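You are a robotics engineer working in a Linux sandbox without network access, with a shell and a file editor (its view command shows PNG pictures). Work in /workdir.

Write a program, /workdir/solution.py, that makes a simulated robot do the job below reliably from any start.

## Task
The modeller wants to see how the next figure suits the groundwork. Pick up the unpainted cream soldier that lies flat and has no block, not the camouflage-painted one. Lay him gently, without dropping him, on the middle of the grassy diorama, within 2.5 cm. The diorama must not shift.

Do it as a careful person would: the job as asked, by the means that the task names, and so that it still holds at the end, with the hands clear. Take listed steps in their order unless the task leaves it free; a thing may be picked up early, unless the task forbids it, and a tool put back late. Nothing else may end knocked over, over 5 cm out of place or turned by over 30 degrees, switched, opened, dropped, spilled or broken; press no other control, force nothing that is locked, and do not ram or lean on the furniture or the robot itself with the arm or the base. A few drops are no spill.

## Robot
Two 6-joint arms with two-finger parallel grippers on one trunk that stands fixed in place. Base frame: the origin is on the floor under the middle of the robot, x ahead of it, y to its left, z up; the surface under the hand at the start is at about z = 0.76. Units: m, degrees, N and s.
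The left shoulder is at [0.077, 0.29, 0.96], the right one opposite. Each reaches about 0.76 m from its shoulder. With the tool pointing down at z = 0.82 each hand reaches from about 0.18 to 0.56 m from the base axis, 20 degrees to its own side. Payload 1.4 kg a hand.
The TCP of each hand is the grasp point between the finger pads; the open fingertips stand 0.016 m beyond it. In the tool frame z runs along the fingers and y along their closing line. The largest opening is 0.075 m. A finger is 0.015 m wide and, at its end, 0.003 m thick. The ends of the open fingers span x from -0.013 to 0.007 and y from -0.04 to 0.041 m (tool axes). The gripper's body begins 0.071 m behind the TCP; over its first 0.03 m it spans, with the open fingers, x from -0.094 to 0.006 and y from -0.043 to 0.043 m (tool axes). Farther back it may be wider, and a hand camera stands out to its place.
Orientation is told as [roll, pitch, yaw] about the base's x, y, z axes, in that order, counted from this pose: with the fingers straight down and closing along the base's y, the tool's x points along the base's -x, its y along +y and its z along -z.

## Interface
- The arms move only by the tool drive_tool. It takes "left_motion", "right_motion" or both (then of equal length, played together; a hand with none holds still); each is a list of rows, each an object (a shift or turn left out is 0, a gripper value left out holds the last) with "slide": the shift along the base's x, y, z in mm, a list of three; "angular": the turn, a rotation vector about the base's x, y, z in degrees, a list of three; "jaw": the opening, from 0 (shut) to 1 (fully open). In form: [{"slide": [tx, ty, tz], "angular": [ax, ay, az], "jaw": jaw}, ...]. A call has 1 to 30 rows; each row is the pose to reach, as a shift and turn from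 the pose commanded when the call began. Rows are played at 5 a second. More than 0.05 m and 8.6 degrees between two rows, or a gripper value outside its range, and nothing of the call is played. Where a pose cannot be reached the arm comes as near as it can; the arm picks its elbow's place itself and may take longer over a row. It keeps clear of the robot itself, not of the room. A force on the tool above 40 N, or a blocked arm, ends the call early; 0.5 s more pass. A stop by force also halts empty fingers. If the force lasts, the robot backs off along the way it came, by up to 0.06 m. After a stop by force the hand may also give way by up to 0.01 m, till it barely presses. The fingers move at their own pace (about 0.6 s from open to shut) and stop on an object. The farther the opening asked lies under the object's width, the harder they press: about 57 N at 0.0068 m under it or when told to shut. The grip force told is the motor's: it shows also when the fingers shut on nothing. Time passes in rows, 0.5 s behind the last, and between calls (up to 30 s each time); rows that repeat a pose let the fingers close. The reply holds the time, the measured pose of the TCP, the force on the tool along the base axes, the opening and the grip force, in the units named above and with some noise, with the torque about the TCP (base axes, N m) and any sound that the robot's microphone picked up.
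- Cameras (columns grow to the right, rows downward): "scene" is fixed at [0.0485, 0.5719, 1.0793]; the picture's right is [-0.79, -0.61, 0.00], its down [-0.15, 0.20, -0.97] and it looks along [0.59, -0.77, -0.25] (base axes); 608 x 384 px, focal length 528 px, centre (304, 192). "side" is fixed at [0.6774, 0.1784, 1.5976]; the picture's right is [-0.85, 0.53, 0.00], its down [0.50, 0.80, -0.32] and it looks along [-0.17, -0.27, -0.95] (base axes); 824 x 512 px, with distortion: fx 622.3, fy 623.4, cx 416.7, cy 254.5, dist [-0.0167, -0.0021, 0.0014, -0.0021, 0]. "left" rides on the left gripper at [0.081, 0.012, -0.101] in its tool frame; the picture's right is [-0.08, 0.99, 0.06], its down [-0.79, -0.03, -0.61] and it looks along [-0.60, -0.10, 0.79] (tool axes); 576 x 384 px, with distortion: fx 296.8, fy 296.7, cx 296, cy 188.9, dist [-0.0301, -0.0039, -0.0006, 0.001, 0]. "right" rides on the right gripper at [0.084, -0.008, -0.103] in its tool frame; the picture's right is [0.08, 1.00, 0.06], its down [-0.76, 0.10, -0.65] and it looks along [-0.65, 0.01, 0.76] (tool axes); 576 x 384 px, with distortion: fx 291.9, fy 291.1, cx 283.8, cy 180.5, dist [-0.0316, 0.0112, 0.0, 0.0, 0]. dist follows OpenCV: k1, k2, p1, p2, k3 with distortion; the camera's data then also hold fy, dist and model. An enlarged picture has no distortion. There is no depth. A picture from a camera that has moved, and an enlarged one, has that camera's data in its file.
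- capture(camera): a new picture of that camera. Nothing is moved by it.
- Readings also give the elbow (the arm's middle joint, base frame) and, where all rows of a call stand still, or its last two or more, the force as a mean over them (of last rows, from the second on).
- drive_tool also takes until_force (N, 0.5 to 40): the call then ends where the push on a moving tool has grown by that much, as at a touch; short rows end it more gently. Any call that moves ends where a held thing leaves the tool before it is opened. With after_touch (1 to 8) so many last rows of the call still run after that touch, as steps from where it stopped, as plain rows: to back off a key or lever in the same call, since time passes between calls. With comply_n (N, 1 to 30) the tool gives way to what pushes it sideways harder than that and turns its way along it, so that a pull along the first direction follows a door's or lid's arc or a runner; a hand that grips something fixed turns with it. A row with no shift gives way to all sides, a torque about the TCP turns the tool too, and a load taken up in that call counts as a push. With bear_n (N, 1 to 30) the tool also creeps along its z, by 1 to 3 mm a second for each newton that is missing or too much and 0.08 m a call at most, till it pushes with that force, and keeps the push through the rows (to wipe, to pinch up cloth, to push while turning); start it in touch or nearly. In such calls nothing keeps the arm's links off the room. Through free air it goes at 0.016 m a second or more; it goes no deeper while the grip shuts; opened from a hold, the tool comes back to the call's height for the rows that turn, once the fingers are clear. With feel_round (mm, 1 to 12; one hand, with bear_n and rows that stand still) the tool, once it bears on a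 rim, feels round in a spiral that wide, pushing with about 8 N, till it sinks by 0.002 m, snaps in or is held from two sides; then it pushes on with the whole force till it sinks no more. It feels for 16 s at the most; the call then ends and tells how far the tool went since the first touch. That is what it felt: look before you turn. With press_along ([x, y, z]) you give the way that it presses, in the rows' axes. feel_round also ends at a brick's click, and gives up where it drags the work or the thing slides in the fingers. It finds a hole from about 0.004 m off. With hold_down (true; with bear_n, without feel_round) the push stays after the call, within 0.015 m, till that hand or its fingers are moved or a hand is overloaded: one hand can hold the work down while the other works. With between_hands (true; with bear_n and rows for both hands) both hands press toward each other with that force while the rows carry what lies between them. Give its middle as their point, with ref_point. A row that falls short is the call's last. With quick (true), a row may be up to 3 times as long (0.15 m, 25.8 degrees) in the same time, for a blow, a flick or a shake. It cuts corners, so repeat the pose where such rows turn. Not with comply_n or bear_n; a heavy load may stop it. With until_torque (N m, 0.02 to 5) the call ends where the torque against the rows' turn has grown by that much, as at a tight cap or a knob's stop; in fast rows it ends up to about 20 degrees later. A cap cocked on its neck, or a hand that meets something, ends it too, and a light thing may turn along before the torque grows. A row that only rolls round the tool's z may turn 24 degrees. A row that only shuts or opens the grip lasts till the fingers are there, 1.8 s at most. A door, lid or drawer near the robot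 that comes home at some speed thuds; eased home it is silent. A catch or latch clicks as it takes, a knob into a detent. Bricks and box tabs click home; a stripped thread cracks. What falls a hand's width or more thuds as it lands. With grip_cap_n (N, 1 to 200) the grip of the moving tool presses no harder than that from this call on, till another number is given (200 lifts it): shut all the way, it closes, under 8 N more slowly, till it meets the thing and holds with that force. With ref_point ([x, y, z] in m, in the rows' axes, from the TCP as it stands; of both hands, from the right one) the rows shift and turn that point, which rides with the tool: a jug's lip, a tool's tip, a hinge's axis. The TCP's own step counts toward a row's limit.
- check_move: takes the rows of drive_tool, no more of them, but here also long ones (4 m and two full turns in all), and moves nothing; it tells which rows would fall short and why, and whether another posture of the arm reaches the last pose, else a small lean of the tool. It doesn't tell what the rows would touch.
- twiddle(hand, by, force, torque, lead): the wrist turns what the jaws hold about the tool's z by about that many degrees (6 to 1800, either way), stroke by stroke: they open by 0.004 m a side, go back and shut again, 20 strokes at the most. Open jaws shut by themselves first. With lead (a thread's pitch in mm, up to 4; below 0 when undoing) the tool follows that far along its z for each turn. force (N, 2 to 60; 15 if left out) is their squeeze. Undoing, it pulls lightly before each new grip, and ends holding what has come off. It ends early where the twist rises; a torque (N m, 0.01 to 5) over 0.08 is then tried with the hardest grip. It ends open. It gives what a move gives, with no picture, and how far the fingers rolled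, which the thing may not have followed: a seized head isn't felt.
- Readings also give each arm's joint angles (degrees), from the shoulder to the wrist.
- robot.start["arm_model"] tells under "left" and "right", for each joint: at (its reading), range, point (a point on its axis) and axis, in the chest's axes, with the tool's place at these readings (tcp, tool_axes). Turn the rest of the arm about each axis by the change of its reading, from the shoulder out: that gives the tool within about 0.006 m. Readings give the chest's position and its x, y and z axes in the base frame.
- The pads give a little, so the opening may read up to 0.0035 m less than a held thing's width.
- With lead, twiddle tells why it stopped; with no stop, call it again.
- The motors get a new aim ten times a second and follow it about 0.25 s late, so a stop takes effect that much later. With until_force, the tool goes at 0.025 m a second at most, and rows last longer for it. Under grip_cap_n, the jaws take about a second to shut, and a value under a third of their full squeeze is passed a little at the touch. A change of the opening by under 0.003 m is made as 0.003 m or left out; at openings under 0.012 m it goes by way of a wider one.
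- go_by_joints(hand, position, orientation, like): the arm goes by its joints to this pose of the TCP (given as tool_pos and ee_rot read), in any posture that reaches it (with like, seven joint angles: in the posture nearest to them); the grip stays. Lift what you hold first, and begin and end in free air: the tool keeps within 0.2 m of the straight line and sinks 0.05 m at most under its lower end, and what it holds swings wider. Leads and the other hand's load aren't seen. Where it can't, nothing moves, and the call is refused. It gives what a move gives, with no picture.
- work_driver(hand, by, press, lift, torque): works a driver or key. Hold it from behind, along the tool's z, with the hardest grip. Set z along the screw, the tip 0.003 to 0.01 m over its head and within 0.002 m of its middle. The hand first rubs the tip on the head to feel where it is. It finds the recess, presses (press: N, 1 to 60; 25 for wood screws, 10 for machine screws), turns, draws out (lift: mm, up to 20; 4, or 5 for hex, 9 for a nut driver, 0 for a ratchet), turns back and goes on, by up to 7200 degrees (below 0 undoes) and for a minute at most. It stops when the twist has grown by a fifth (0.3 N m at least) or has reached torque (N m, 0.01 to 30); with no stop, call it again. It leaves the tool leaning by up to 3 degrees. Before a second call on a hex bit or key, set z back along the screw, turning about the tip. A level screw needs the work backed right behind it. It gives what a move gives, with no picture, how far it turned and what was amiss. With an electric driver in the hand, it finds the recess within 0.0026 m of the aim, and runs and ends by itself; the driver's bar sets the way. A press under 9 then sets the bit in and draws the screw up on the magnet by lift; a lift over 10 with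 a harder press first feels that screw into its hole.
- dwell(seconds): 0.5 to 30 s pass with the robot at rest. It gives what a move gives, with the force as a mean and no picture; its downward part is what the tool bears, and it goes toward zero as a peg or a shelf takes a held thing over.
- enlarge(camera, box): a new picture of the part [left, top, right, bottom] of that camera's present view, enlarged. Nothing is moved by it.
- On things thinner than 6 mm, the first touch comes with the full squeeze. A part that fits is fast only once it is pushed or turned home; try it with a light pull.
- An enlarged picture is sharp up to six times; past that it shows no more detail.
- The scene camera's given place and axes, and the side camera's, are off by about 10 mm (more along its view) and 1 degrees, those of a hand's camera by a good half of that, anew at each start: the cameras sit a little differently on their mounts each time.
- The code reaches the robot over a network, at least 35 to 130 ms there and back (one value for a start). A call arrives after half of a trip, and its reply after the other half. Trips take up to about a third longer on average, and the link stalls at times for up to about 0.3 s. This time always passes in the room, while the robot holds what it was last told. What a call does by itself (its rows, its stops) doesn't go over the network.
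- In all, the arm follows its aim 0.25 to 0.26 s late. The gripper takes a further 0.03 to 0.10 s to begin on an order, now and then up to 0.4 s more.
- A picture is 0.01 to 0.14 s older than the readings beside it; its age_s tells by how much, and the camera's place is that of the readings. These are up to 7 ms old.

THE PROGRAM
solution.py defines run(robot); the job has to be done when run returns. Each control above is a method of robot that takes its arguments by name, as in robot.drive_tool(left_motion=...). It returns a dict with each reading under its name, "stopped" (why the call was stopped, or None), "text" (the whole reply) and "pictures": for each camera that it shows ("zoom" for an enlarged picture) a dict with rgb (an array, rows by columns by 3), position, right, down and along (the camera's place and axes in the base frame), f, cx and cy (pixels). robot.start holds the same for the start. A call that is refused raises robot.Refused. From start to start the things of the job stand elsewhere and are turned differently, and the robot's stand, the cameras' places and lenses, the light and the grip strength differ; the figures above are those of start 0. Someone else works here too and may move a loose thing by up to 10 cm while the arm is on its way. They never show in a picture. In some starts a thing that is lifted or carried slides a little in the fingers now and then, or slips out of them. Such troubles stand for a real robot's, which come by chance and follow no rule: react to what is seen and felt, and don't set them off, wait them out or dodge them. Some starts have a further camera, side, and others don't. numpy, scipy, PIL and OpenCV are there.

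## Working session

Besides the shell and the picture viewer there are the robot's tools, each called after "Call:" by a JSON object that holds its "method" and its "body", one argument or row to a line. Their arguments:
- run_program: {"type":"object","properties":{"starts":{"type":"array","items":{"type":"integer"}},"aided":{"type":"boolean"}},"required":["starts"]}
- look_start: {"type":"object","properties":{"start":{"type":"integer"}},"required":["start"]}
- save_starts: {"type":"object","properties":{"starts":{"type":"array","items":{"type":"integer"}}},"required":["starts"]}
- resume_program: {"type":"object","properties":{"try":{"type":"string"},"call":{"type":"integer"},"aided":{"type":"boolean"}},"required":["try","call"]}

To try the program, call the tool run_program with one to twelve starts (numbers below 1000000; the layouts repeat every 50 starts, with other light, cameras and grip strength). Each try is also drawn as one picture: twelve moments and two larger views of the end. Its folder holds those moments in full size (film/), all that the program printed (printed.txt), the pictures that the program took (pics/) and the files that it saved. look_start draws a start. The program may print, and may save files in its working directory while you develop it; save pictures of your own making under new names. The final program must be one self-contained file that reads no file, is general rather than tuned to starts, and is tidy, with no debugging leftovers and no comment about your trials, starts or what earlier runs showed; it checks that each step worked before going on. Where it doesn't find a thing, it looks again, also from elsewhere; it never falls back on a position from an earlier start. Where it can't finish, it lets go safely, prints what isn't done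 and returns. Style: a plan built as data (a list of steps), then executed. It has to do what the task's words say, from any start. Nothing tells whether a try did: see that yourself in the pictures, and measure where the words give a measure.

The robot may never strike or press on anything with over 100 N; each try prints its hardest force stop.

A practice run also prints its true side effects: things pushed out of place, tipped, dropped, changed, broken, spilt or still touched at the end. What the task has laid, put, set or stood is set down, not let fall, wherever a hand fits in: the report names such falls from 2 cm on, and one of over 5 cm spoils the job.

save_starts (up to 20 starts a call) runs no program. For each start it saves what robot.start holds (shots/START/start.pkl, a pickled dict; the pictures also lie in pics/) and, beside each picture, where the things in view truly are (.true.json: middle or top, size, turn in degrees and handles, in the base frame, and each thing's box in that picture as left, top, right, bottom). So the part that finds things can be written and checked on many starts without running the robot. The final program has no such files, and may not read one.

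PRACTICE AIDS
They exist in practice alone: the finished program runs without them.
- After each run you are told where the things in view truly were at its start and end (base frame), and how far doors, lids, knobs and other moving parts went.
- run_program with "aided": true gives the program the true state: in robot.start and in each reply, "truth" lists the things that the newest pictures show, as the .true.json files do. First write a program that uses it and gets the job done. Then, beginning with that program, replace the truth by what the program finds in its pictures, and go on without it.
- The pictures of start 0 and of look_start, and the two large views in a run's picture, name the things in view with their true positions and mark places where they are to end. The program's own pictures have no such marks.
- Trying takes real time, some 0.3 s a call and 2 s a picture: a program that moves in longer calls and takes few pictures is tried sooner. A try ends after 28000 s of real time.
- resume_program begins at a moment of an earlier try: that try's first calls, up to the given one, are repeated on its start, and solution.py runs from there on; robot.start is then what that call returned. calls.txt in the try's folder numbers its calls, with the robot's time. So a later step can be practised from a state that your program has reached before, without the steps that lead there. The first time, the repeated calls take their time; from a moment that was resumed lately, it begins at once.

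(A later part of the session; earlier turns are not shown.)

View /workdir/v/a.png

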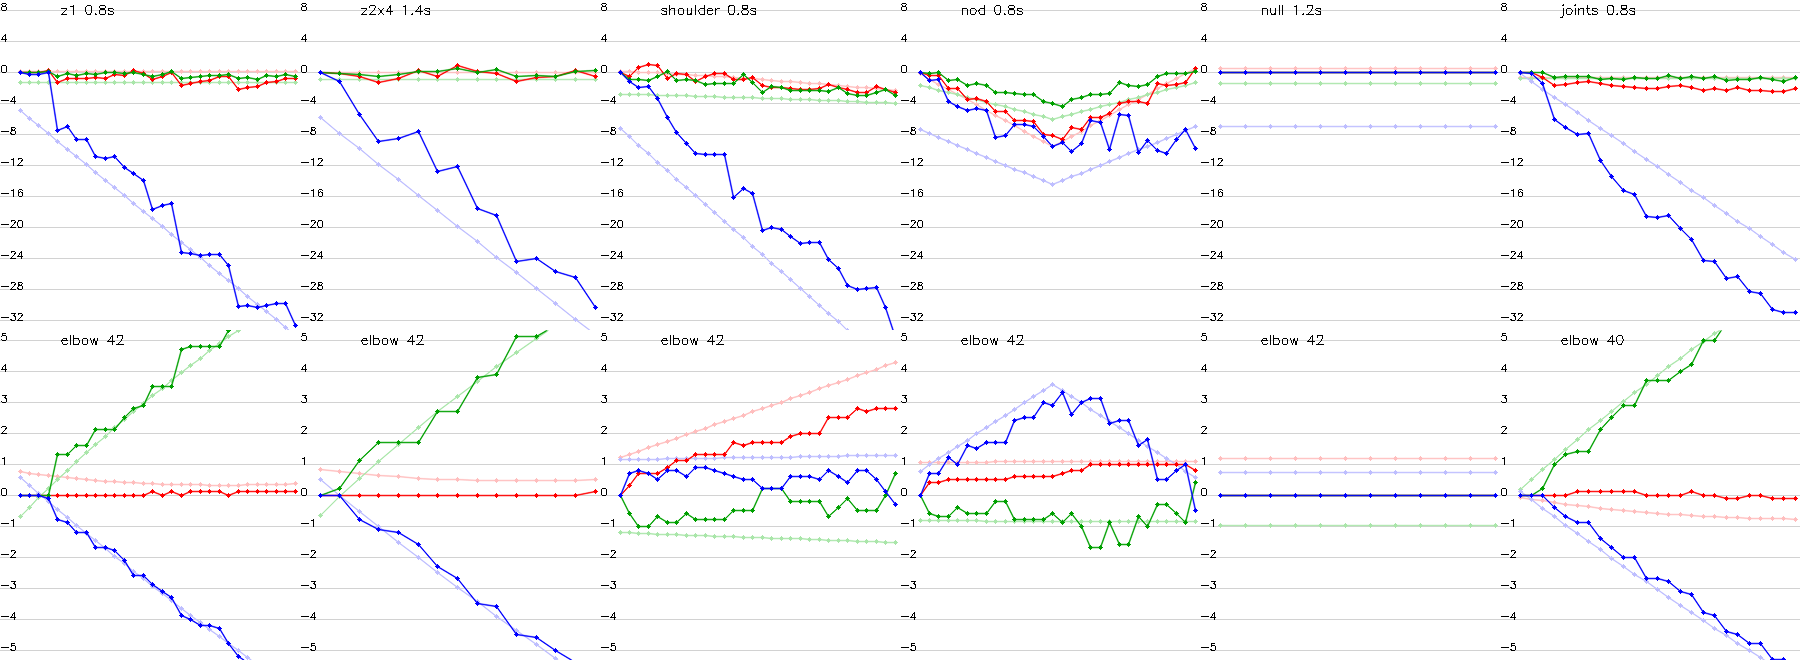

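```bash
cd /workdir && cat mk.sh && cat ed.py && wc -l src/*.py && cat src/a_head.py src/b_view.py src/c_find.py
```

```text
#!/bin/bash
cd /workdir; cat src/*.py > dev.py
if [ "$1" = final ]; then grep -v '#DBG' dev.py > solution.py; else cat dev.py debug_tail.py > solution.py; fi
echo 'def print(*a): pass
__all__ = [n for n in dir() if n != "print" and n[0] != "_"]' >> dev.py
python -c "import solution"
def sub(p,*pairs):
    s=open(p).read()
    for a,b in pairs:
        assert s.count(a)==1,(p,a,s.count(a)); s=s.replace(a,b)
    open(p,'w').write(s)
def span(p,a,b,new):
    s=open(p).read(); i=s.index(a); j=s.index(b,i); open(p,'w').write(s[:i]+new+s[j:])
  153 src/a_head.py
  224 src/b_view.py
   67 src/c_find.py
   94 src/d_soldier.py
   55 src/e_route.py
  114 src/f_hand.py
  247 src/g_job.py
  954 total
"""Lay the unpainted soldier on the middle of the grassy diorama.

The arms' readings are centimetres and degrees off, so every hand camera is
first matched to its own fingertips, and all pictures are tied together by what
they show of the bench. The plan is a list of steps; each step checks its result.
"""
from dataclasses import dataclass, replace
from typing import Callable

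import cv2
import numpy as np
from scipy import ndimage, optimize
from scipy.spatial.transform import Rotation

HANDS = ("right", "left")
SIDE = {"left": 1.0, "right": -1.0}
OTHER = {"left": "right", "right": "left"}
UP = np.array([0.0, 0.0, 1.0])
POINTING_DOWN = np.diag([-1.0, 1.0, -1.0])
JOINTS = [0, 1, 3, 4, 5, 6]              # the third reading is no real joint
LEAST_ELBOW = 36.0                       # a straighter elbow is hard to steer
FULL_OPENING = 0.075
TIP = np.array([0.004, 0.0, 0.016])      # camera-side corner of the fingertips, tool axes
FRICTION = np.array([0.2, 0.68, 0.38, 0.3, 0.27, 0.35])       # degrees that each joint trails its command
DRIFT = 0.002                            # so far a sinking hand drifts away from its shoulder

BENCH_HEIGHT = 0.763                     # first guess, refined from the pictures
GRASS_HEIGHT = 0.013                     # the diorama's top over the bench
RIM_HEIGHT = 0.0095
DIORAMA_SIZE = (0.255, 0.182)
BODY_HEIGHT = 0.005                      # the lying soldier's outline over the surface
GRIP_HEIGHT = 0.0033                     # TIP over the surface: the fingers must not drag what he lies on
TUFT_HEIGHT = 0.0015                     # he touches the grass this far over its mean top
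HOVER_HEIGHT = 0.038                     # low, so that a slip is no long fall
LEANS = (28, 32, 36, 39, 42)             # with much more, the hand camera would touch the bench
GRIP_FORCE = 15
FINGER_BOX = [118, 80, 458, 307]         # the part of a hand camera's picture that shows the fingertips
LEAST_TIES = 15                          # marks that a view has to share with the others
PATIENCE = 10                            # failed steps before giving up
LIKENESS = 0.7                           # how well the soldier's outline has to fit
ON_THE_MIDDLE = 0.018                    # the 2.5 cm asked for, less what the pictures may be off

# Hand poses as (x, y, z, yaw, lean). Each later pair is for looking again from elsewhere.
BARE_SPOTS = [{"left": (0.245, 0.20, 0.915, 0, -5), "right": (0.245, -0.20, 0.915, 0, -5)},
              {"left": (0.27, 0.30, 0.90, 0, -5), "right": (0.27, -0.10, 0.90, 0, -5)},
              {"left": (0.30, 0.12, 0.88, 0, -10), "right": (0.30, -0.28, 0.88, 0, -10)}]
LOOKOUTS = [{"left": (0.31, 0.20, 1.075, 0, 16), "right": (0.35, -0.13, 1.035, 0, 15)},
            {"left": (0.32, 0.14, 1.04, -20, 14), "right": (0.33, -0.24, 1.03, 15, 20)},
            {"left": (0.25, 0.24, 1.03, -10, 12), "right": (0.25, -0.12, 1.00, 5, 6)}]

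# The soldier on his back as strokes (start, end, radius) in mm: along him towards the head, and across.
STROKES = [((-28, -5.7), (0, -3.6), 2.4), ((-28, 5.5), (0, 2.2), 2.5),          # legs
           ((2, -1), (16, -0.5), 5.2), ((22, 0.6), (26, 0.8), 3.2),             # trunk and head
           ((-2, 6.8), (14, 5.3), 2.0),                                         # hanging arm
           ((18, -4.5), (17.5, -13), 2.7), ((17.5, -13), (28, -19), 2.0)]       # raised arm


class StepFailed(Exception):
    """A step did not have the result that the next one needs."""


def turn(vector):
    return Rotation.from_rotvec(vector).as_matrix()


def turn_between(target, source):
    return Rotation.from_matrix(target @ np.swapaxes(source, -1, -2)).as_rotvec()


def tool_axes(yaw, lean):
    """Tool axes with a level closing line and the fingers leaning out towards yaw."""
    return Rotation.from_euler("ZY", np.stack(np.broadcast_arrays(yaw, -lean), axis=-1), degrees=True).as_matrix() @ POINTING_DOWN


def heading(vector):
    return np.degrees(np.arctan2(vector[1], vector[0]))


def towards(yaw):
    return np.array([np.cos(np.radians(yaw)), np.sin(np.radians(yaw)), 0.0])


def level_distance(here, there):
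    return np.linalg.norm((here - there)[:2])


def read_pose(reading, hand):
    """The fingertips' place and the tool's axes as the motors tell them."""
    axes = Rotation.from_euler("xyz", reading[hand + "_ee_rot"], degrees=True).as_matrix() @ POINTING_DOWN
    return np.array(reading[hand + "_tool_pos"]) + axes @ TIP, axes


def read_joints(reading, hand):
    return np.array(reading[hand + "_joint angles"])[JOINTS]


class Arm:
    """Kinematics of one arm, up to its fingertips."""

    ERRORS = 18

    def __init__(self, start, hand):
        model = start["arm_model"][hand]
        chest, chest_axes = np.array(start["chest position"]), np.array(start["chest axes"])
        self.at = np.array(model["at"])[JOINTS]
        self.limits = np.array(model["range"])[JOINTS]
        self.points = chest + np.array(model["point"])[JOINTS] @ chest_axes
        self.hinges = np.array(model["axis"])[JOINTS] @ chest_axes
        self.axes = (np.array(model["tool_axes"]) @ chest_axes).T
        self.tip = chest + np.array(model["tcp"]) @ chest_axes + self.axes @ TIP

    def forward(self, joints):
        """Fingertips, tool axes, and how both move with each joint (turn over shift). Takes many postures, too."""
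        axes, shift, hinges, points = turn(np.zeros_like(joints[..., :3])), 0, [], []
        for hinge, point, angle in zip(self.hinges, self.points, np.radians(joints - self.at).T):
            hinges.append(axes @ hinge)
            points.append(axes @ point + shift)
            axes = axes @ turn(np.multiply.outer(angle, hinge))
            shift = points[-1] - axes @ point
        tip = axes @ self.tip + shift
        jacobian = np.concatenate([hinges, np.cross(hinges, tip - np.array(points))], axis=-1)
        return tip, axes @ self.axes, np.moveaxis(jacobian, 0, -1)

    def solve(self, tip, axes, elbow=LEAST_ELBOW):
        """The joint angles that come nearest to a pose, and whether they reach it. Takes many poses, too."""
        low, high = self.limits[:, 0] + 3.0, self.limits[:, 1] - 3.0
        low[2] = elbow
        joints = np.clip(self.at, low, high) * np.ones_like(tip[..., :1])
        for _ in range(25):
            here, tool, jacobian = self.forward(joints)
            miss = np.concatenate([turn_between(axes, tool), tip - here], axis=-1)
            free = np.ones(joints.shape, bool)
            for _ in range(2):          # the second time without the joints that push against their limits
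                back = np.swapaxes(jacobian, -1, -2) * free[..., None]
                normal = back @ np.swapaxes(back, -1, -2) + 1e-5 * np.eye(6)
                step = np.degrees(np.linalg.solve(normal, back @ miss[..., None])[..., 0])
                free = np.where(step > 0, joints < high, joints > low)
            joints = np.clip(joints + np.clip(step, -15, 15), low, high)
        return joints, np.linalg.norm(miss, axis=-1) < 0.0005

    def error_modes(self, joints):
        """How the tool moves by one standard deviation of each joint's offset, its sag, and the mount."""
        _, axes, jacobian = self.forward(joints)
        lever = (jacobian[3:].T + np.cross(jacobian[:3].T, -0.13 * axes[:, 2]))[:, 2]
        mount = np.kron(np.diag([np.radians(0.7), 0.002]), axes)
        return np.hstack([jacobian * np.radians(1.5), jacobian * lever * np.radians([0, 3, 5, 15, 15, 0]), mount])

    def play_modes(self, joints):
        """The same for what changes from one move to the next: mostly the joints' play."""
        play = self.forward(joints)[2] * np.radians([0.6, 0.25, 0.25, 0.4, 0.4, 0.4])
        return np.linalg.cholesky(play @ play.T + np.diag([0.003 ** 2] * 3 + [0.001 ** 2] * 3))


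def camera_axes(picture):
    return np.column_stack([picture["right"], picture["down"], picture["along"]])


def camera_matrix(picture):
    return np.array([[picture["f"], 0, picture["cx"]], [0, picture["f"], picture["cy"]], [0, 0, 1.0]])


def camera_offset(hand, shut, opened):
    """How far the hand camera sits from its told place (tool axes), from where the fingertips show."""
    picture = opened["pictures"]["zoom"]
    before, after = (np.log(cv2.GaussianBlur(r["pictures"]["zoom"]["rgb"].astype(np.float32), (0, 0), 1) + 12)
                     for r in (shut, opened))
    change = after - before
    change -= np.median(change[:len(change) // 5], axis=(0, 1))
    changed = ndimage.binary_opening(np.linalg.norm(change, axis=2) > 0.35, np.ones((3, 3)))
    labels, _ = ndimage.label(changed)
    rows, columns = np.nonzero(changed & (np.bincount(labels.ravel()) > 1200)[labels])
    tip, axes = read_pose(opened, hand)
    camera = axes.T @ (picture["position"] - tip)
    to_tool = axes.T @ camera_axes(picture) @ np.linalg.inv(camera_matrix(picture))
    rays = np.column_stack([columns, rows, np.ones(len(rows))]) @ to_tool.T
    rays *= np.hypot(camera[0], camera[2]) / np.hypot(rays[:, 0], rays[:, 2])[:, None]
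    outward = rays @ np.cross([0, 1, 0], -camera / np.linalg.norm(camera))
    half = opened[hand + "_opening"] / 2 + 0.001
    ends = []
    for side in (-1, 0, 1):
        finger = np.abs(rays[:, 1] + camera[1] - side * half) < half / 2
        if not finger.any():
            return None
        ends.append(rays[finger & (outward > outward[finger].max() - 0.0008)].mean(axis=0))
    first, middle, last = ends
    offset = -(first + last) * half / (last[1] - first[1]) - camera
    crooked = max(np.linalg.norm(middle - (first + last) / 2), np.linalg.norm((last - first)[[0, 2]]) / 2)
    return offset if crooked < 0.002 and np.linalg.norm(offset) < 0.03 else None


class View:
    """One picture from a hand camera. Its twist is the turn and shift from the read pose to the true one."""

    def __init__(self, reading, hand, offset):
        picture = reading["pictures"]["zoom"]
        self.hand, self.rgb, self.matrix = hand, picture["rgb"], camera_matrix(picture)
        self.joints = read_joints(reading, hand)
        self.tip, self.tool = read_pose(reading, hand)
        self.boom = picture["position"] + self.tool @ offset - self.tip
        self.read_axes = camera_axes(picture)
        self.set_twist(np.zeros(6))
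        self.clear = self.past_fingers(reading[hand + "_opening"])

    def set_twist(self, twist):
        self.twist = twist
        self.axes = turn(twist[:3]) @ self.read_axes
        self.position = self.tip + twist[3:] + turn(twist[:3]) @ self.boom

    def pixels(self, points):
        seen = (points - self.position) @ self.axes @ self.matrix.T
        return seen[..., :2] / np.maximum(seen[..., 2:], 1e-3)

    def points(self, pixels, height):
        """Where the pixels' rays come down to that height."""
        rays = np.column_stack([pixels, np.ones(len(pixels))]) @ (self.axes @ np.linalg.inv(self.matrix)).T
        return self.position + rays * ((height - self.position[2]) / rays[:, 2])[:, None]

    def past_fingers(self, opening):
        """Mask of the pixels that the hand's own fingers leave free."""
        finger = np.array([[0.001, -0.001, 0.001], [0.001, 0.005, 0.001], [-0.014, -0.001, 0.001],
                           [0.003, -0.001, -0.07], [0.003, 0.034, -0.07], [-0.09, -0.001, -0.07]])
        clear = np.ones(self.rgb.shape[:2], np.uint8)
        for side in (-1, 1):
            corners = self.tip + ((finger + [0, opening / 2, 0]) * [1, side, 1]) @ self.tool.T
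            cv2.fillConvexPoly(clear, cv2.convexHull(np.int32(self.pixels(corners))), 0)
        return clear

    def from_above(self, grid):
        """The picture redrawn on a level grid of points, and the mask of those that it shows."""
        pixels = self.pixels(grid).astype(np.float32)
        shown = cv2.remap(self.clear, pixels, None, cv2.INTER_NEAREST) > 0
        return cv2.remap(self.rgb, pixels, None, cv2.INTER_LINEAR, borderMode=cv2.BORDER_REPLICATE), shown


def level_grid(low, high, height, step):
    """Points at one height; x grows with the column, y with the row."""
    x, y = np.meshgrid(np.arange(low[0], high[0], step), np.arange(low[1], high[1], step))
    return np.dstack([x, y, np.full_like(x, height)])


WORK_AREA = (np.array([0.26, -0.45]), np.array([0.84, 0.50]))


class Bench:
    """All views, tied together by the marks that they share; tells the bench's height and the arms' errors."""

    def __init__(self, arms):
        self.arms = arms
        self.views, self.ties = [], []
        self.unknowns = np.zeros(1 + 2 * Arm.ERRORS)
        self.diorama = self.pins = None

    @property
    def height(self):
        return BENCH_HEIGHT + 0.01 * self.unknowns[0]

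    @staticmethod
    def arm_part(hand):
        first = 1 + HANDS.index(hand) * Arm.ERRORS
        return slice(first, first + Arm.ERRORS)

    def arm_twist(self, hand, joints):
        return self.arms[hand].error_modes(joints) @ self.unknowns[self.arm_part(hand)]

    def hand_twist(self, hand, joints):
        """The arm's twist, with the play that its latest view showed."""
        latest = [view for view in self.views if view.hand == hand][-1:]
        return self.arm_twist(hand, joints) + sum(view.twist - self.arm_twist(hand, view.joints) for view in latest)

    def solve(self, hand, tip, axes):
        """The joint readings at which the hand truly has this pose (or poses), and whether the arm gets there."""
        arm = self.arms[hand]
        place = tip.reshape(-1, 3).mean(axis=0)
        typical = axes if axes.ndim == 2 else tool_axes(heading(place - arm.points[0]), LEANS[-1])
        twist = self.hand_twist(hand, arm.solve(place, typical)[0])
        return arm.solve(tip - twist[3:], turn(-twist[:3]) @ axes)

    def pin_diorama(self, diorama, view):
        """Fix the diorama to the view that shows it, so that it follows when that view is adjusted."""
        self.diorama = diorama
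        self.pins = view, view.pixels(diorama.middle + np.outer([0, 0.1], towards(diorama.yaw)))

    def add(self, view):
        """Take a view in and return how many marks tie it to the others."""
        view.set_twist(self.arm_twist(view.hand, view.joints))
        self.unknowns = np.append(self.unknowns, np.zeros(6))
        view.modes = np.zeros((6, len(self.unknowns)))
        view.modes[:, self.arm_part(view.hand)] = self.arms[view.hand].error_modes(view.joints)
        view.modes[:, -6:] = self.arms[view.hand].play_modes(view.joints)
        view.marks, view.looks = self.find_marks(view)
        ties = [tie for tie in (self.tie(view, other) for other in self.views) if tie]
        self.views.append(view)
        self.ties += ties
        before = view.twist #DBG
        if ties:
            self.adjust()
        print("   ties", view.hand, [len(tie[1]) for tie in ties], "surprise", np.degrees(view.twist - before)[:3].round(1), (1000 * (view.twist - before)[3:]).round(1)) #DBG
        return sum(len(tie[1]) for tie in ties)

    def find_marks(self, view):
        grid = level_grid(*WORK_AREA, self.height, 0.0005)
        image, shown = view.from_above(grid)
        away = grid - view.position
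        shown &= np.hypot(away[..., 0], away[..., 1]) < -3.0 * away[..., 2]
        grey = cv2.pyrDown(cv2.cvtColor(image, cv2.COLOR_RGB2GRAY))
        mask = ndimage.binary_erosion(shown[::2, ::2], iterations=4).astype(np.uint8)
        sift = cv2.SIFT_create(contrastThreshold=0.012, enable_precise_upscale=True)
        spots = {key.pt: key for key in sift.detect(grey, mask)}
        keys = sorted(spots.values(), key=lambda key: -key.response)[:2500]
        for key in keys:
            key.angle = 0
        if len(keys) < 8:
            return np.zeros((0, 2)), np.zeros((0, 128), np.float32)
        keys, looks = sift.compute(grey, keys)
        places = grid[0, 0] + 0.001 * np.array([(*key.pt, 0) for key in keys])
        return view.pixels(places), np.sqrt(looks / (looks.sum(axis=1, keepdims=True) + 1e-6))

    def tie(self, view, other):
        """The marks that two views share, as (view, its pixels, other, its pixels), or None."""
        if min(len(view.marks), len(other.marks)) < 8:
            return None
        here, there = (v.points(v.marks, self.height)[:, :2].astype(np.float32) for v in (view, other))
        unlike = 1 - view.looks @ other.looks.T
        unlike[np.hypot(here[:, :1] - there[:, 0], here[:, 1:] - there[:, 1]) > 0.11] = 1
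        best, mine = unlike.argmin(axis=1), np.arange(len(here))
        nearest, second = np.partition(unlike, 1, axis=1)[:, :2].T
        mine = mine[(nearest < 0.72 * second) & (nearest < 0.15) & (unlike.argmin(axis=0)[best] == mine)]
        if len(mine) < 10:
            return None
        _, agree = cv2.findHomography(here[mine] * 1000, there[best[mine]] * 1000, cv2.RANSAC, 6.0)
        mine = mine[agree.ravel() > 0]
        return (view, view.marks[mine], other, other.marks[best[mine]]) if len(mine) >= 10 else None

    def ground(self, points):
        """Height of the surface under each point, and how uneven it is there."""
        on_grass = self.diorama.depth(points) > 0 if self.diorama else np.zeros(points.shape[:-1], bool)
        return self.height + GRASS_HEIGHT * on_grass, np.where(on_grass, 0.003, 0.0015)

    def landing(self, view, pixels, heights):
        """Where rays land, their slopes, and how the landing and the view's scale move with the unknowns."""
        modes = np.pad(view.modes, ((0, 0), (0, len(self.unknowns) - view.modes.shape[1])))
        modes[5, 0] = -0.01
        points = view.points(pixels, heights)
        rays = points - view.position
        slopes = rays[:, :2] / rays[:, 2:]
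        slide = np.concatenate([np.tile(np.eye(2), (len(points), 1, 1)), -slopes[:, :, None]], axis=2)
        by_twist = np.concatenate([np.cross((points - view.tip)[:, None], slide), slide], axis=2)
        growth = np.r_[np.cross(view.boom, UP), UP] @ modes / (view.position[2] - self.height)
        return points[:, :2], slopes, by_twist @ modes, growth

    def adjust(self):
        """Robust least squares: shared marks have to land on the same spot."""
        for tolerance in (40, 15, 6, 3, 2, 1.5, 1.5, 1.5):
            normal, pull = np.eye(len(self.unknowns)), -self.unknowns
            for view, pixels, other, other_pixels in self.ties:
                heights, uneven = self.ground(other.points(other_pixels, self.height + GRASS_HEIGHT))
                here, there = self.landing(view, pixels, heights), self.landing(other, other_pixels, heights)
                miss, parallax, change = (a - b for a, b in zip(here[:3], there[:3]))
                change -= miss[:, :, None] * (here[3] + there[3]) / 2       # a shrunken scene is no better fit
                parallax *= uneven[:, None]
                spread = 0.0007 ** 2 * np.eye(2) + parallax[:, :, None] * parallax[:, None]
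                whiten = np.linalg.inv(np.linalg.cholesky(spread))
                miss, change = whiten @ miss[:, :, None], whiten @ change
                weight = min(1, 30 / len(miss)) / (1 + (miss ** 2).sum(axis=1, keepdims=True) / tolerance ** 2) ** 2
                weighted = (weight * change).reshape(-1, len(pull)).T
                normal = normal + weighted @ change.reshape(-1, len(pull))
                pull = pull - weighted @ miss.ravel()
            self.unknowns = self.unknowns + np.linalg.solve(normal, pull)
            for view in self.views:
                view.set_twist(view.modes @ self.unknowns[:view.modes.shape[1]])
            if self.pins:
                view, pixels = self.pins
                middle, ahead = view.points(pixels, self.height + GRASS_HEIGHT)
                self.diorama = Diorama(middle, heading(ahead - middle))



@dataclass
class Diorama:
    middle: np.ndarray
    yaw: float
    size: tuple = DIORAMA_SIZE

    def depth(self, points):
        """How far inside the outline the points lie; below zero outside."""
        away = points - self.middle
        along, across = np.abs(away @ towards(self.yaw)), np.abs(away @ towards(self.yaw + 90))
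        return np.minimum(self.size[0] / 2 - along, self.size[1] / 2 - across)


def ramp(values, low, high):
    return np.clip((values - low) / (high - low), 0, 1)


def grass_evidence(image):
    """From +1 for mottled ochre to -1 for anything else; dark ruts and the dark rim count as neither."""
    colour = np.log(cv2.GaussianBlur(image.astype(np.float32), (0, 0), 0.7) + 8)
    red, green, blue = cv2.split(colour)
    ochre = ramp(red - green, 0.02, 0.12) * ramp(green - blue, 0.25, 0.45)
    mottled = ramp(np.sqrt(np.abs(cv2.cornerMinEigenVal(red, 5))), 0.012, 0.028)
    grass = ochre * mottled
    if not (grass > 0.5).any():
        return -np.ones_like(grass)
    lit = ramp(green - np.median(green[grass > 0.5]), -0.5, -0.2)
    return np.maximum(lit, ramp(green - red, 0.1, 0.3)) * (2 * grass - 1)


def find_diorama(view, height):
    """The grassy rectangle in a view, or None."""
    step = 0.002
    grid = level_grid(WORK_AREA[0] - 0.04, WORK_AREA[1] + 0.04, height + RIM_HEIGHT, step / 2)
    image, shown = view.from_above(grid)
    grid, shown = grid[::2, ::2], shown[::2, ::2]
    evidence = grass_evidence(cv2.pyrDown(image)) * shown
    patch = level_grid([-0.18, -0.18], [0.181, 0.181], 0, step)
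    fits = []
    for yaw in range(0, 180, 6):
        depth = Diorama(np.zeros(3), yaw).depth(patch)
        outline = 2 * ramp(depth, -0.004, 0.004) - ramp(depth, -0.022, -0.018) - 0.6 * ramp(depth, 0.018, 0.022)
        match = cv2.filter2D(evidence, -1, outline, borderType=cv2.BORDER_CONSTANT)
        fits.append((match.max(), *(grid.reshape(-1, 3)[match.argmax(), :2] / step), yaw, 0, 0))

    def placed(values):
        return Diorama(np.r_[values[:2] * step, height + GRASS_HEIGHT], values[2], DIORAMA_SIZE + values[3:] * step)

    def misfit(values):
        covered = ramp(placed(values).depth(grid[shown]), -0.003, 0.003)
        return covered @ (0.5 - np.maximum(evidence[shown], 0)) + 0.3 * values[3:] @ values[3:]

    guess = np.array(max(fits)[1:])
    diorama = placed(optimize.minimize(misfit, guess, method="Nelder-Mead", options=simplex(guess, [2] * 5)).x)
    diorama.scale = np.mean(diorama.size / np.array(DIORAMA_SIZE)) #DBG
    depth = diorama.depth(grid)
    inside, around = depth > 0, (depth < 0) & (depth > -0.02)
    if shown[inside].mean() < 0.5:
        return None
    diorama.stats = (shown[inside].mean(), evidence[inside & shown].mean(), evidence[around & shown].mean()); diorama.dbg = (cv2.pyrDown(image), evidence, depth) #DBG
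    return diorama if evidence[inside & shown].mean() > 0.25 and evidence[around & shown].mean() < -0.2 else None


def simplex(guess, steps):
    return {"initial_simplex": np.vstack([guess, guess + np.diag(steps)]), "xatol": 0.1, "fatol": np.inf}
```

```bash
cd /workdir && cat src/d_soldier.py src/e_route.py
```

```text
@dataclass
class Soldier:
    hips: np.ndarray        # on the surface under him
    yaw: float              # from feet to head
    face: int               # 1 on his back, -1 on his front
    size: float = 1.0
    likeness: float = 0.0

    @property
    def axes(self):
        return self.size * np.array([towards(self.yaw), self.face * towards(self.yaw + 90), UP])

    @property
    def middle(self):
        return self.hips - 0.003 * self.axes[1]


def soldier_shape(places):
    """His outline on places given in his own axes, and the weights of him and his near surroundings."""
    outside = np.inf
    for start, end, radius in STROKES:
        stroke, away = np.subtract(end, start), 1000 * places[..., :2] - start
        along = np.clip(away @ stroke / (stroke @ stroke), 0, 1)
        outside = np.minimum(outside, np.linalg.norm(away - along[..., None] * stroke, axis=-1) - radius)
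    return ramp(-outside, -1, 1), ramp(-outside, -11, -7)


def soldier_cues(image, view):
    """Three layers: warmth (sets him off from the towel), paleness (from all else), and 1 where it may be cream."""
    red, green, blue = cv2.split(np.log(image.astype(np.float32) + 20))
    white = np.log(np.percentile(view.rgb.min(axis=2), 99) + 20)
    cream = (blue > white - 0.8) & (np.abs(red - blue - 0.25) < 0.4) & (np.abs(green - (red + blue) / 2) < 0.17)
    return np.dstack([(red - blue) / 0.012, (blue - white) / 0.08, cream]).astype(np.float32)


def soldier_guesses(view, bench, low, high, count):
    """The spots of that area that look most like the soldier."""
    step = 0.0018
    grid = level_grid(low, high, bench.height, step / 2)
    grid[..., 2] = bench.ground(grid)[0] + BODY_HEIGHT
    image, shown = view.from_above(grid)
    grid, shown = grid[::2, ::2], shown[::2, ::2, None].astype(np.float32)
    cues = soldier_cues(cv2.pyrDown(image), view) * shown
    patch = level_grid([-0.045, -0.045], [0.0451, 0.0451], 0, step)
    poses = [(yaw, face) for yaw in range(-180, 180, 15) for face in (1, -1)]

    def averages(kernel, *layers):
        seen, *sums = (np.atleast_3d(cv2.filter2D(layer, -1, kernel / kernel.sum(), borderType=cv2.BORDER_CONSTANT))
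                       for layer in (shown, *layers))
        return [values / np.maximum(seen, 0.01) * (seen > 0.6) for values in sums]

    fits = []
    for pose in poses:
        shape, weights = soldier_shape(patch @ Soldier(np.zeros(3), *pose).axes.T)
        (inside,), (mean, square) = averages(shape, cues), averages(weights, cues[..., :2], cues[..., :2] ** 2)
        contrast = (inside[..., :2] - mean) / np.sqrt(np.abs(square - mean ** 2) + 1) * (square > 0)
        fits.append(contrast.max(axis=2) * ramp(inside[..., 2], 0.4, 0.6))
    best, pose = np.max(fits, axis=0), np.argmax(fits, axis=0)
    peaks = zip(*np.nonzero((best > 0.5) & (best == ndimage.maximum_filter(best, 25))))
    return [Soldier(grid[at] - BODY_HEIGHT * UP, *poses[pose[at]], likeness=best[at])
            for at in sorted(peaks, key=lambda at: -best[at])[:count]]


def fit_soldier(view, guess):
    """The outline that fits best near the guess; its likeness is zero unless it shows and is filled with cream."""
    step = 0.0008
    grid = level_grid(guess.hips - 0.06, guess.hips + 0.06, guess.hips[2] + BODY_HEIGHT, step / 2)
    image, shown = view.from_above(grid)
    layers = np.dstack([soldier_cues(cv2.pyrDown(image), view), shown[::2, ::2]])
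    places = level_grid([-0.042, -0.032], [0.042, 0.021], 0, step)
    shape, weights = (values.ravel() for values in soldier_shape(places))

    def placed(values, yaw, face):
        soldier = Soldier(guess.hips + np.r_[values[:2], 0] * 0.002, yaw + 4 * values[2], face,
                          1 + 0.15 * np.tanh(values[3] / 4))
        pixels = ((places @ soldier.axes + soldier.hips - grid[0, 0])[..., :2] / step).astype(np.float32)
        *cues, cream, seen = cv2.remap(layers, pixels, None, cv2.INTER_LINEAR).reshape(-1, 4).T
        spread = np.cov([shape, *cues], aweights=weights * (seen > 0.99) + 1e-9)
        likeness = np.max(spread[0, 1:] / np.sqrt((spread[0, 0] + 1e-6) * (spread.diagonal()[1:] + 1)))
        soldier.likeness = likeness * (np.average(cream * seen, weights=shape) > 0.65)
        soldier.dbg = cv2.remap(cv2.pyrDown(image), pixels, None, cv2.INTER_LINEAR), shape.reshape(places.shape[:2]), np.average(cream * seen, weights=shape), likeness #DBG
        return -likeness, soldier

    def fitted(*pose):
        return placed(optimize.minimize(lambda values: placed(values, *pose)[0], np.zeros(4), method="Nelder-Mead",
                                        options=simplex(np.zeros(4), np.ones(4))).x, *pose)[1]

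    return most_alike(fitted(guess.yaw + about, face) for about in (0, 180) for face in (1, -1))


def most_alike(soldiers):
    return max(soldiers, key=lambda soldier: soldier.likeness)


@dataclass
class Route:
    hand: str
    lean: float             # for both ends, so that he is laid as flat as he was taken
    grip_yaw: float
    spot: np.ndarray        # where he is laid, from the diorama's middle
    lay_yaw: float


def reach_costs(bench, hand, places, yaws):
    """A table over LEANS and the places: zero where the hand can hover there, else infinite."""
    places = places * [1, 1, 0] + np.outer(np.full(len(yaws), bench.height + HOVER_HEIGHT), UP)
    return np.array([np.where(bench.solve(hand, places, tool_axes(yaws, lean))[1], 0, np.inf) for lean in LEANS])


def middle_spots(bench, hand):
    """The middle as a spot, the hand's yaw there, and a table of costs that grow as its reach gets scarce."""
    spare, scarce = np.array([(15, 0), (8, 5), (0, 10), (-8, 14), (-16, 20), (-24, 30), (-30, 45)]).T
    yaw = heading(bench.diorama.middle - bench.arms[hand].points[0])
    places = bench.diorama.middle + np.outer(spare / 1000, towards(yaw))
    costs = reach_costs(bench, hand, places, np.full(len(places), yaw)) + scarce
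    return np.zeros((1, 3)), [yaw], costs.min(axis=1, keepdims=True)


def relay_spots(bench, hand):
    """The same for spots on the grass from which the other hand can take him on to the middle."""
    middle, turns = bench.diorama.middle, np.arange(-40.0, 41.0, 10.0)
    grid = level_grid([-0.12, -0.12], [0.121, 0.121], 0, 0.03).reshape(-1, 3)
    grid = grid[bench.diorama.depth(middle + grid) > 0.035]
    spots, yaws = np.repeat(grid, len(turns), axis=0), np.tile(turns, len(grid))
    onward = np.array(LEANS)[:, None] + middle_spots(bench, OTHER[hand])[2]
    onward = (onward + reach_costs(bench, OTHER[hand], middle + spots, yaws)).min(axis=0)
    return spots, yaws, reach_costs(bench, hand, middle + spots, yaws) + onward


def choose_route(bench, hands, soldier):
    """The easiest way to the middle with one hand; failing that, to a spot that both hands reach."""
    across = [(about + skew, 0.03 * skew ** 2) for about in (0, 180) for skew in range(-40, 41, 10)]
    lengthwise = [(about + skew, 40 + abs(skew)) for about in (-90, 90) for skew in (-10, 0, 10)]
    turns, awkward = np.array(across + lengthwise).T
    grip_yaws = soldier.yaw + turns
    grips = {hand: reach_costs(bench, hand, soldier.hips, grip_yaws) + awkward for hand in hands}
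    for spots_of in (middle_spots, relay_spots):
        routes = []
        for hand in hands:
            spots, yaws, lays = spots_of(bench, hand)
            routes += [(lean + grip.min() + lay.min(),
                        Route(hand, lean, grip_yaws[grip.argmin()], spots[lay.argmin()], yaws[lay.argmin()]))
                       for lean, grip, lay in zip(LEANS, grips[hand], lays)]
        cost, route = min(routes, key=lambda option: option[0])
        if np.isfinite(cost):
            return route
    return None
```

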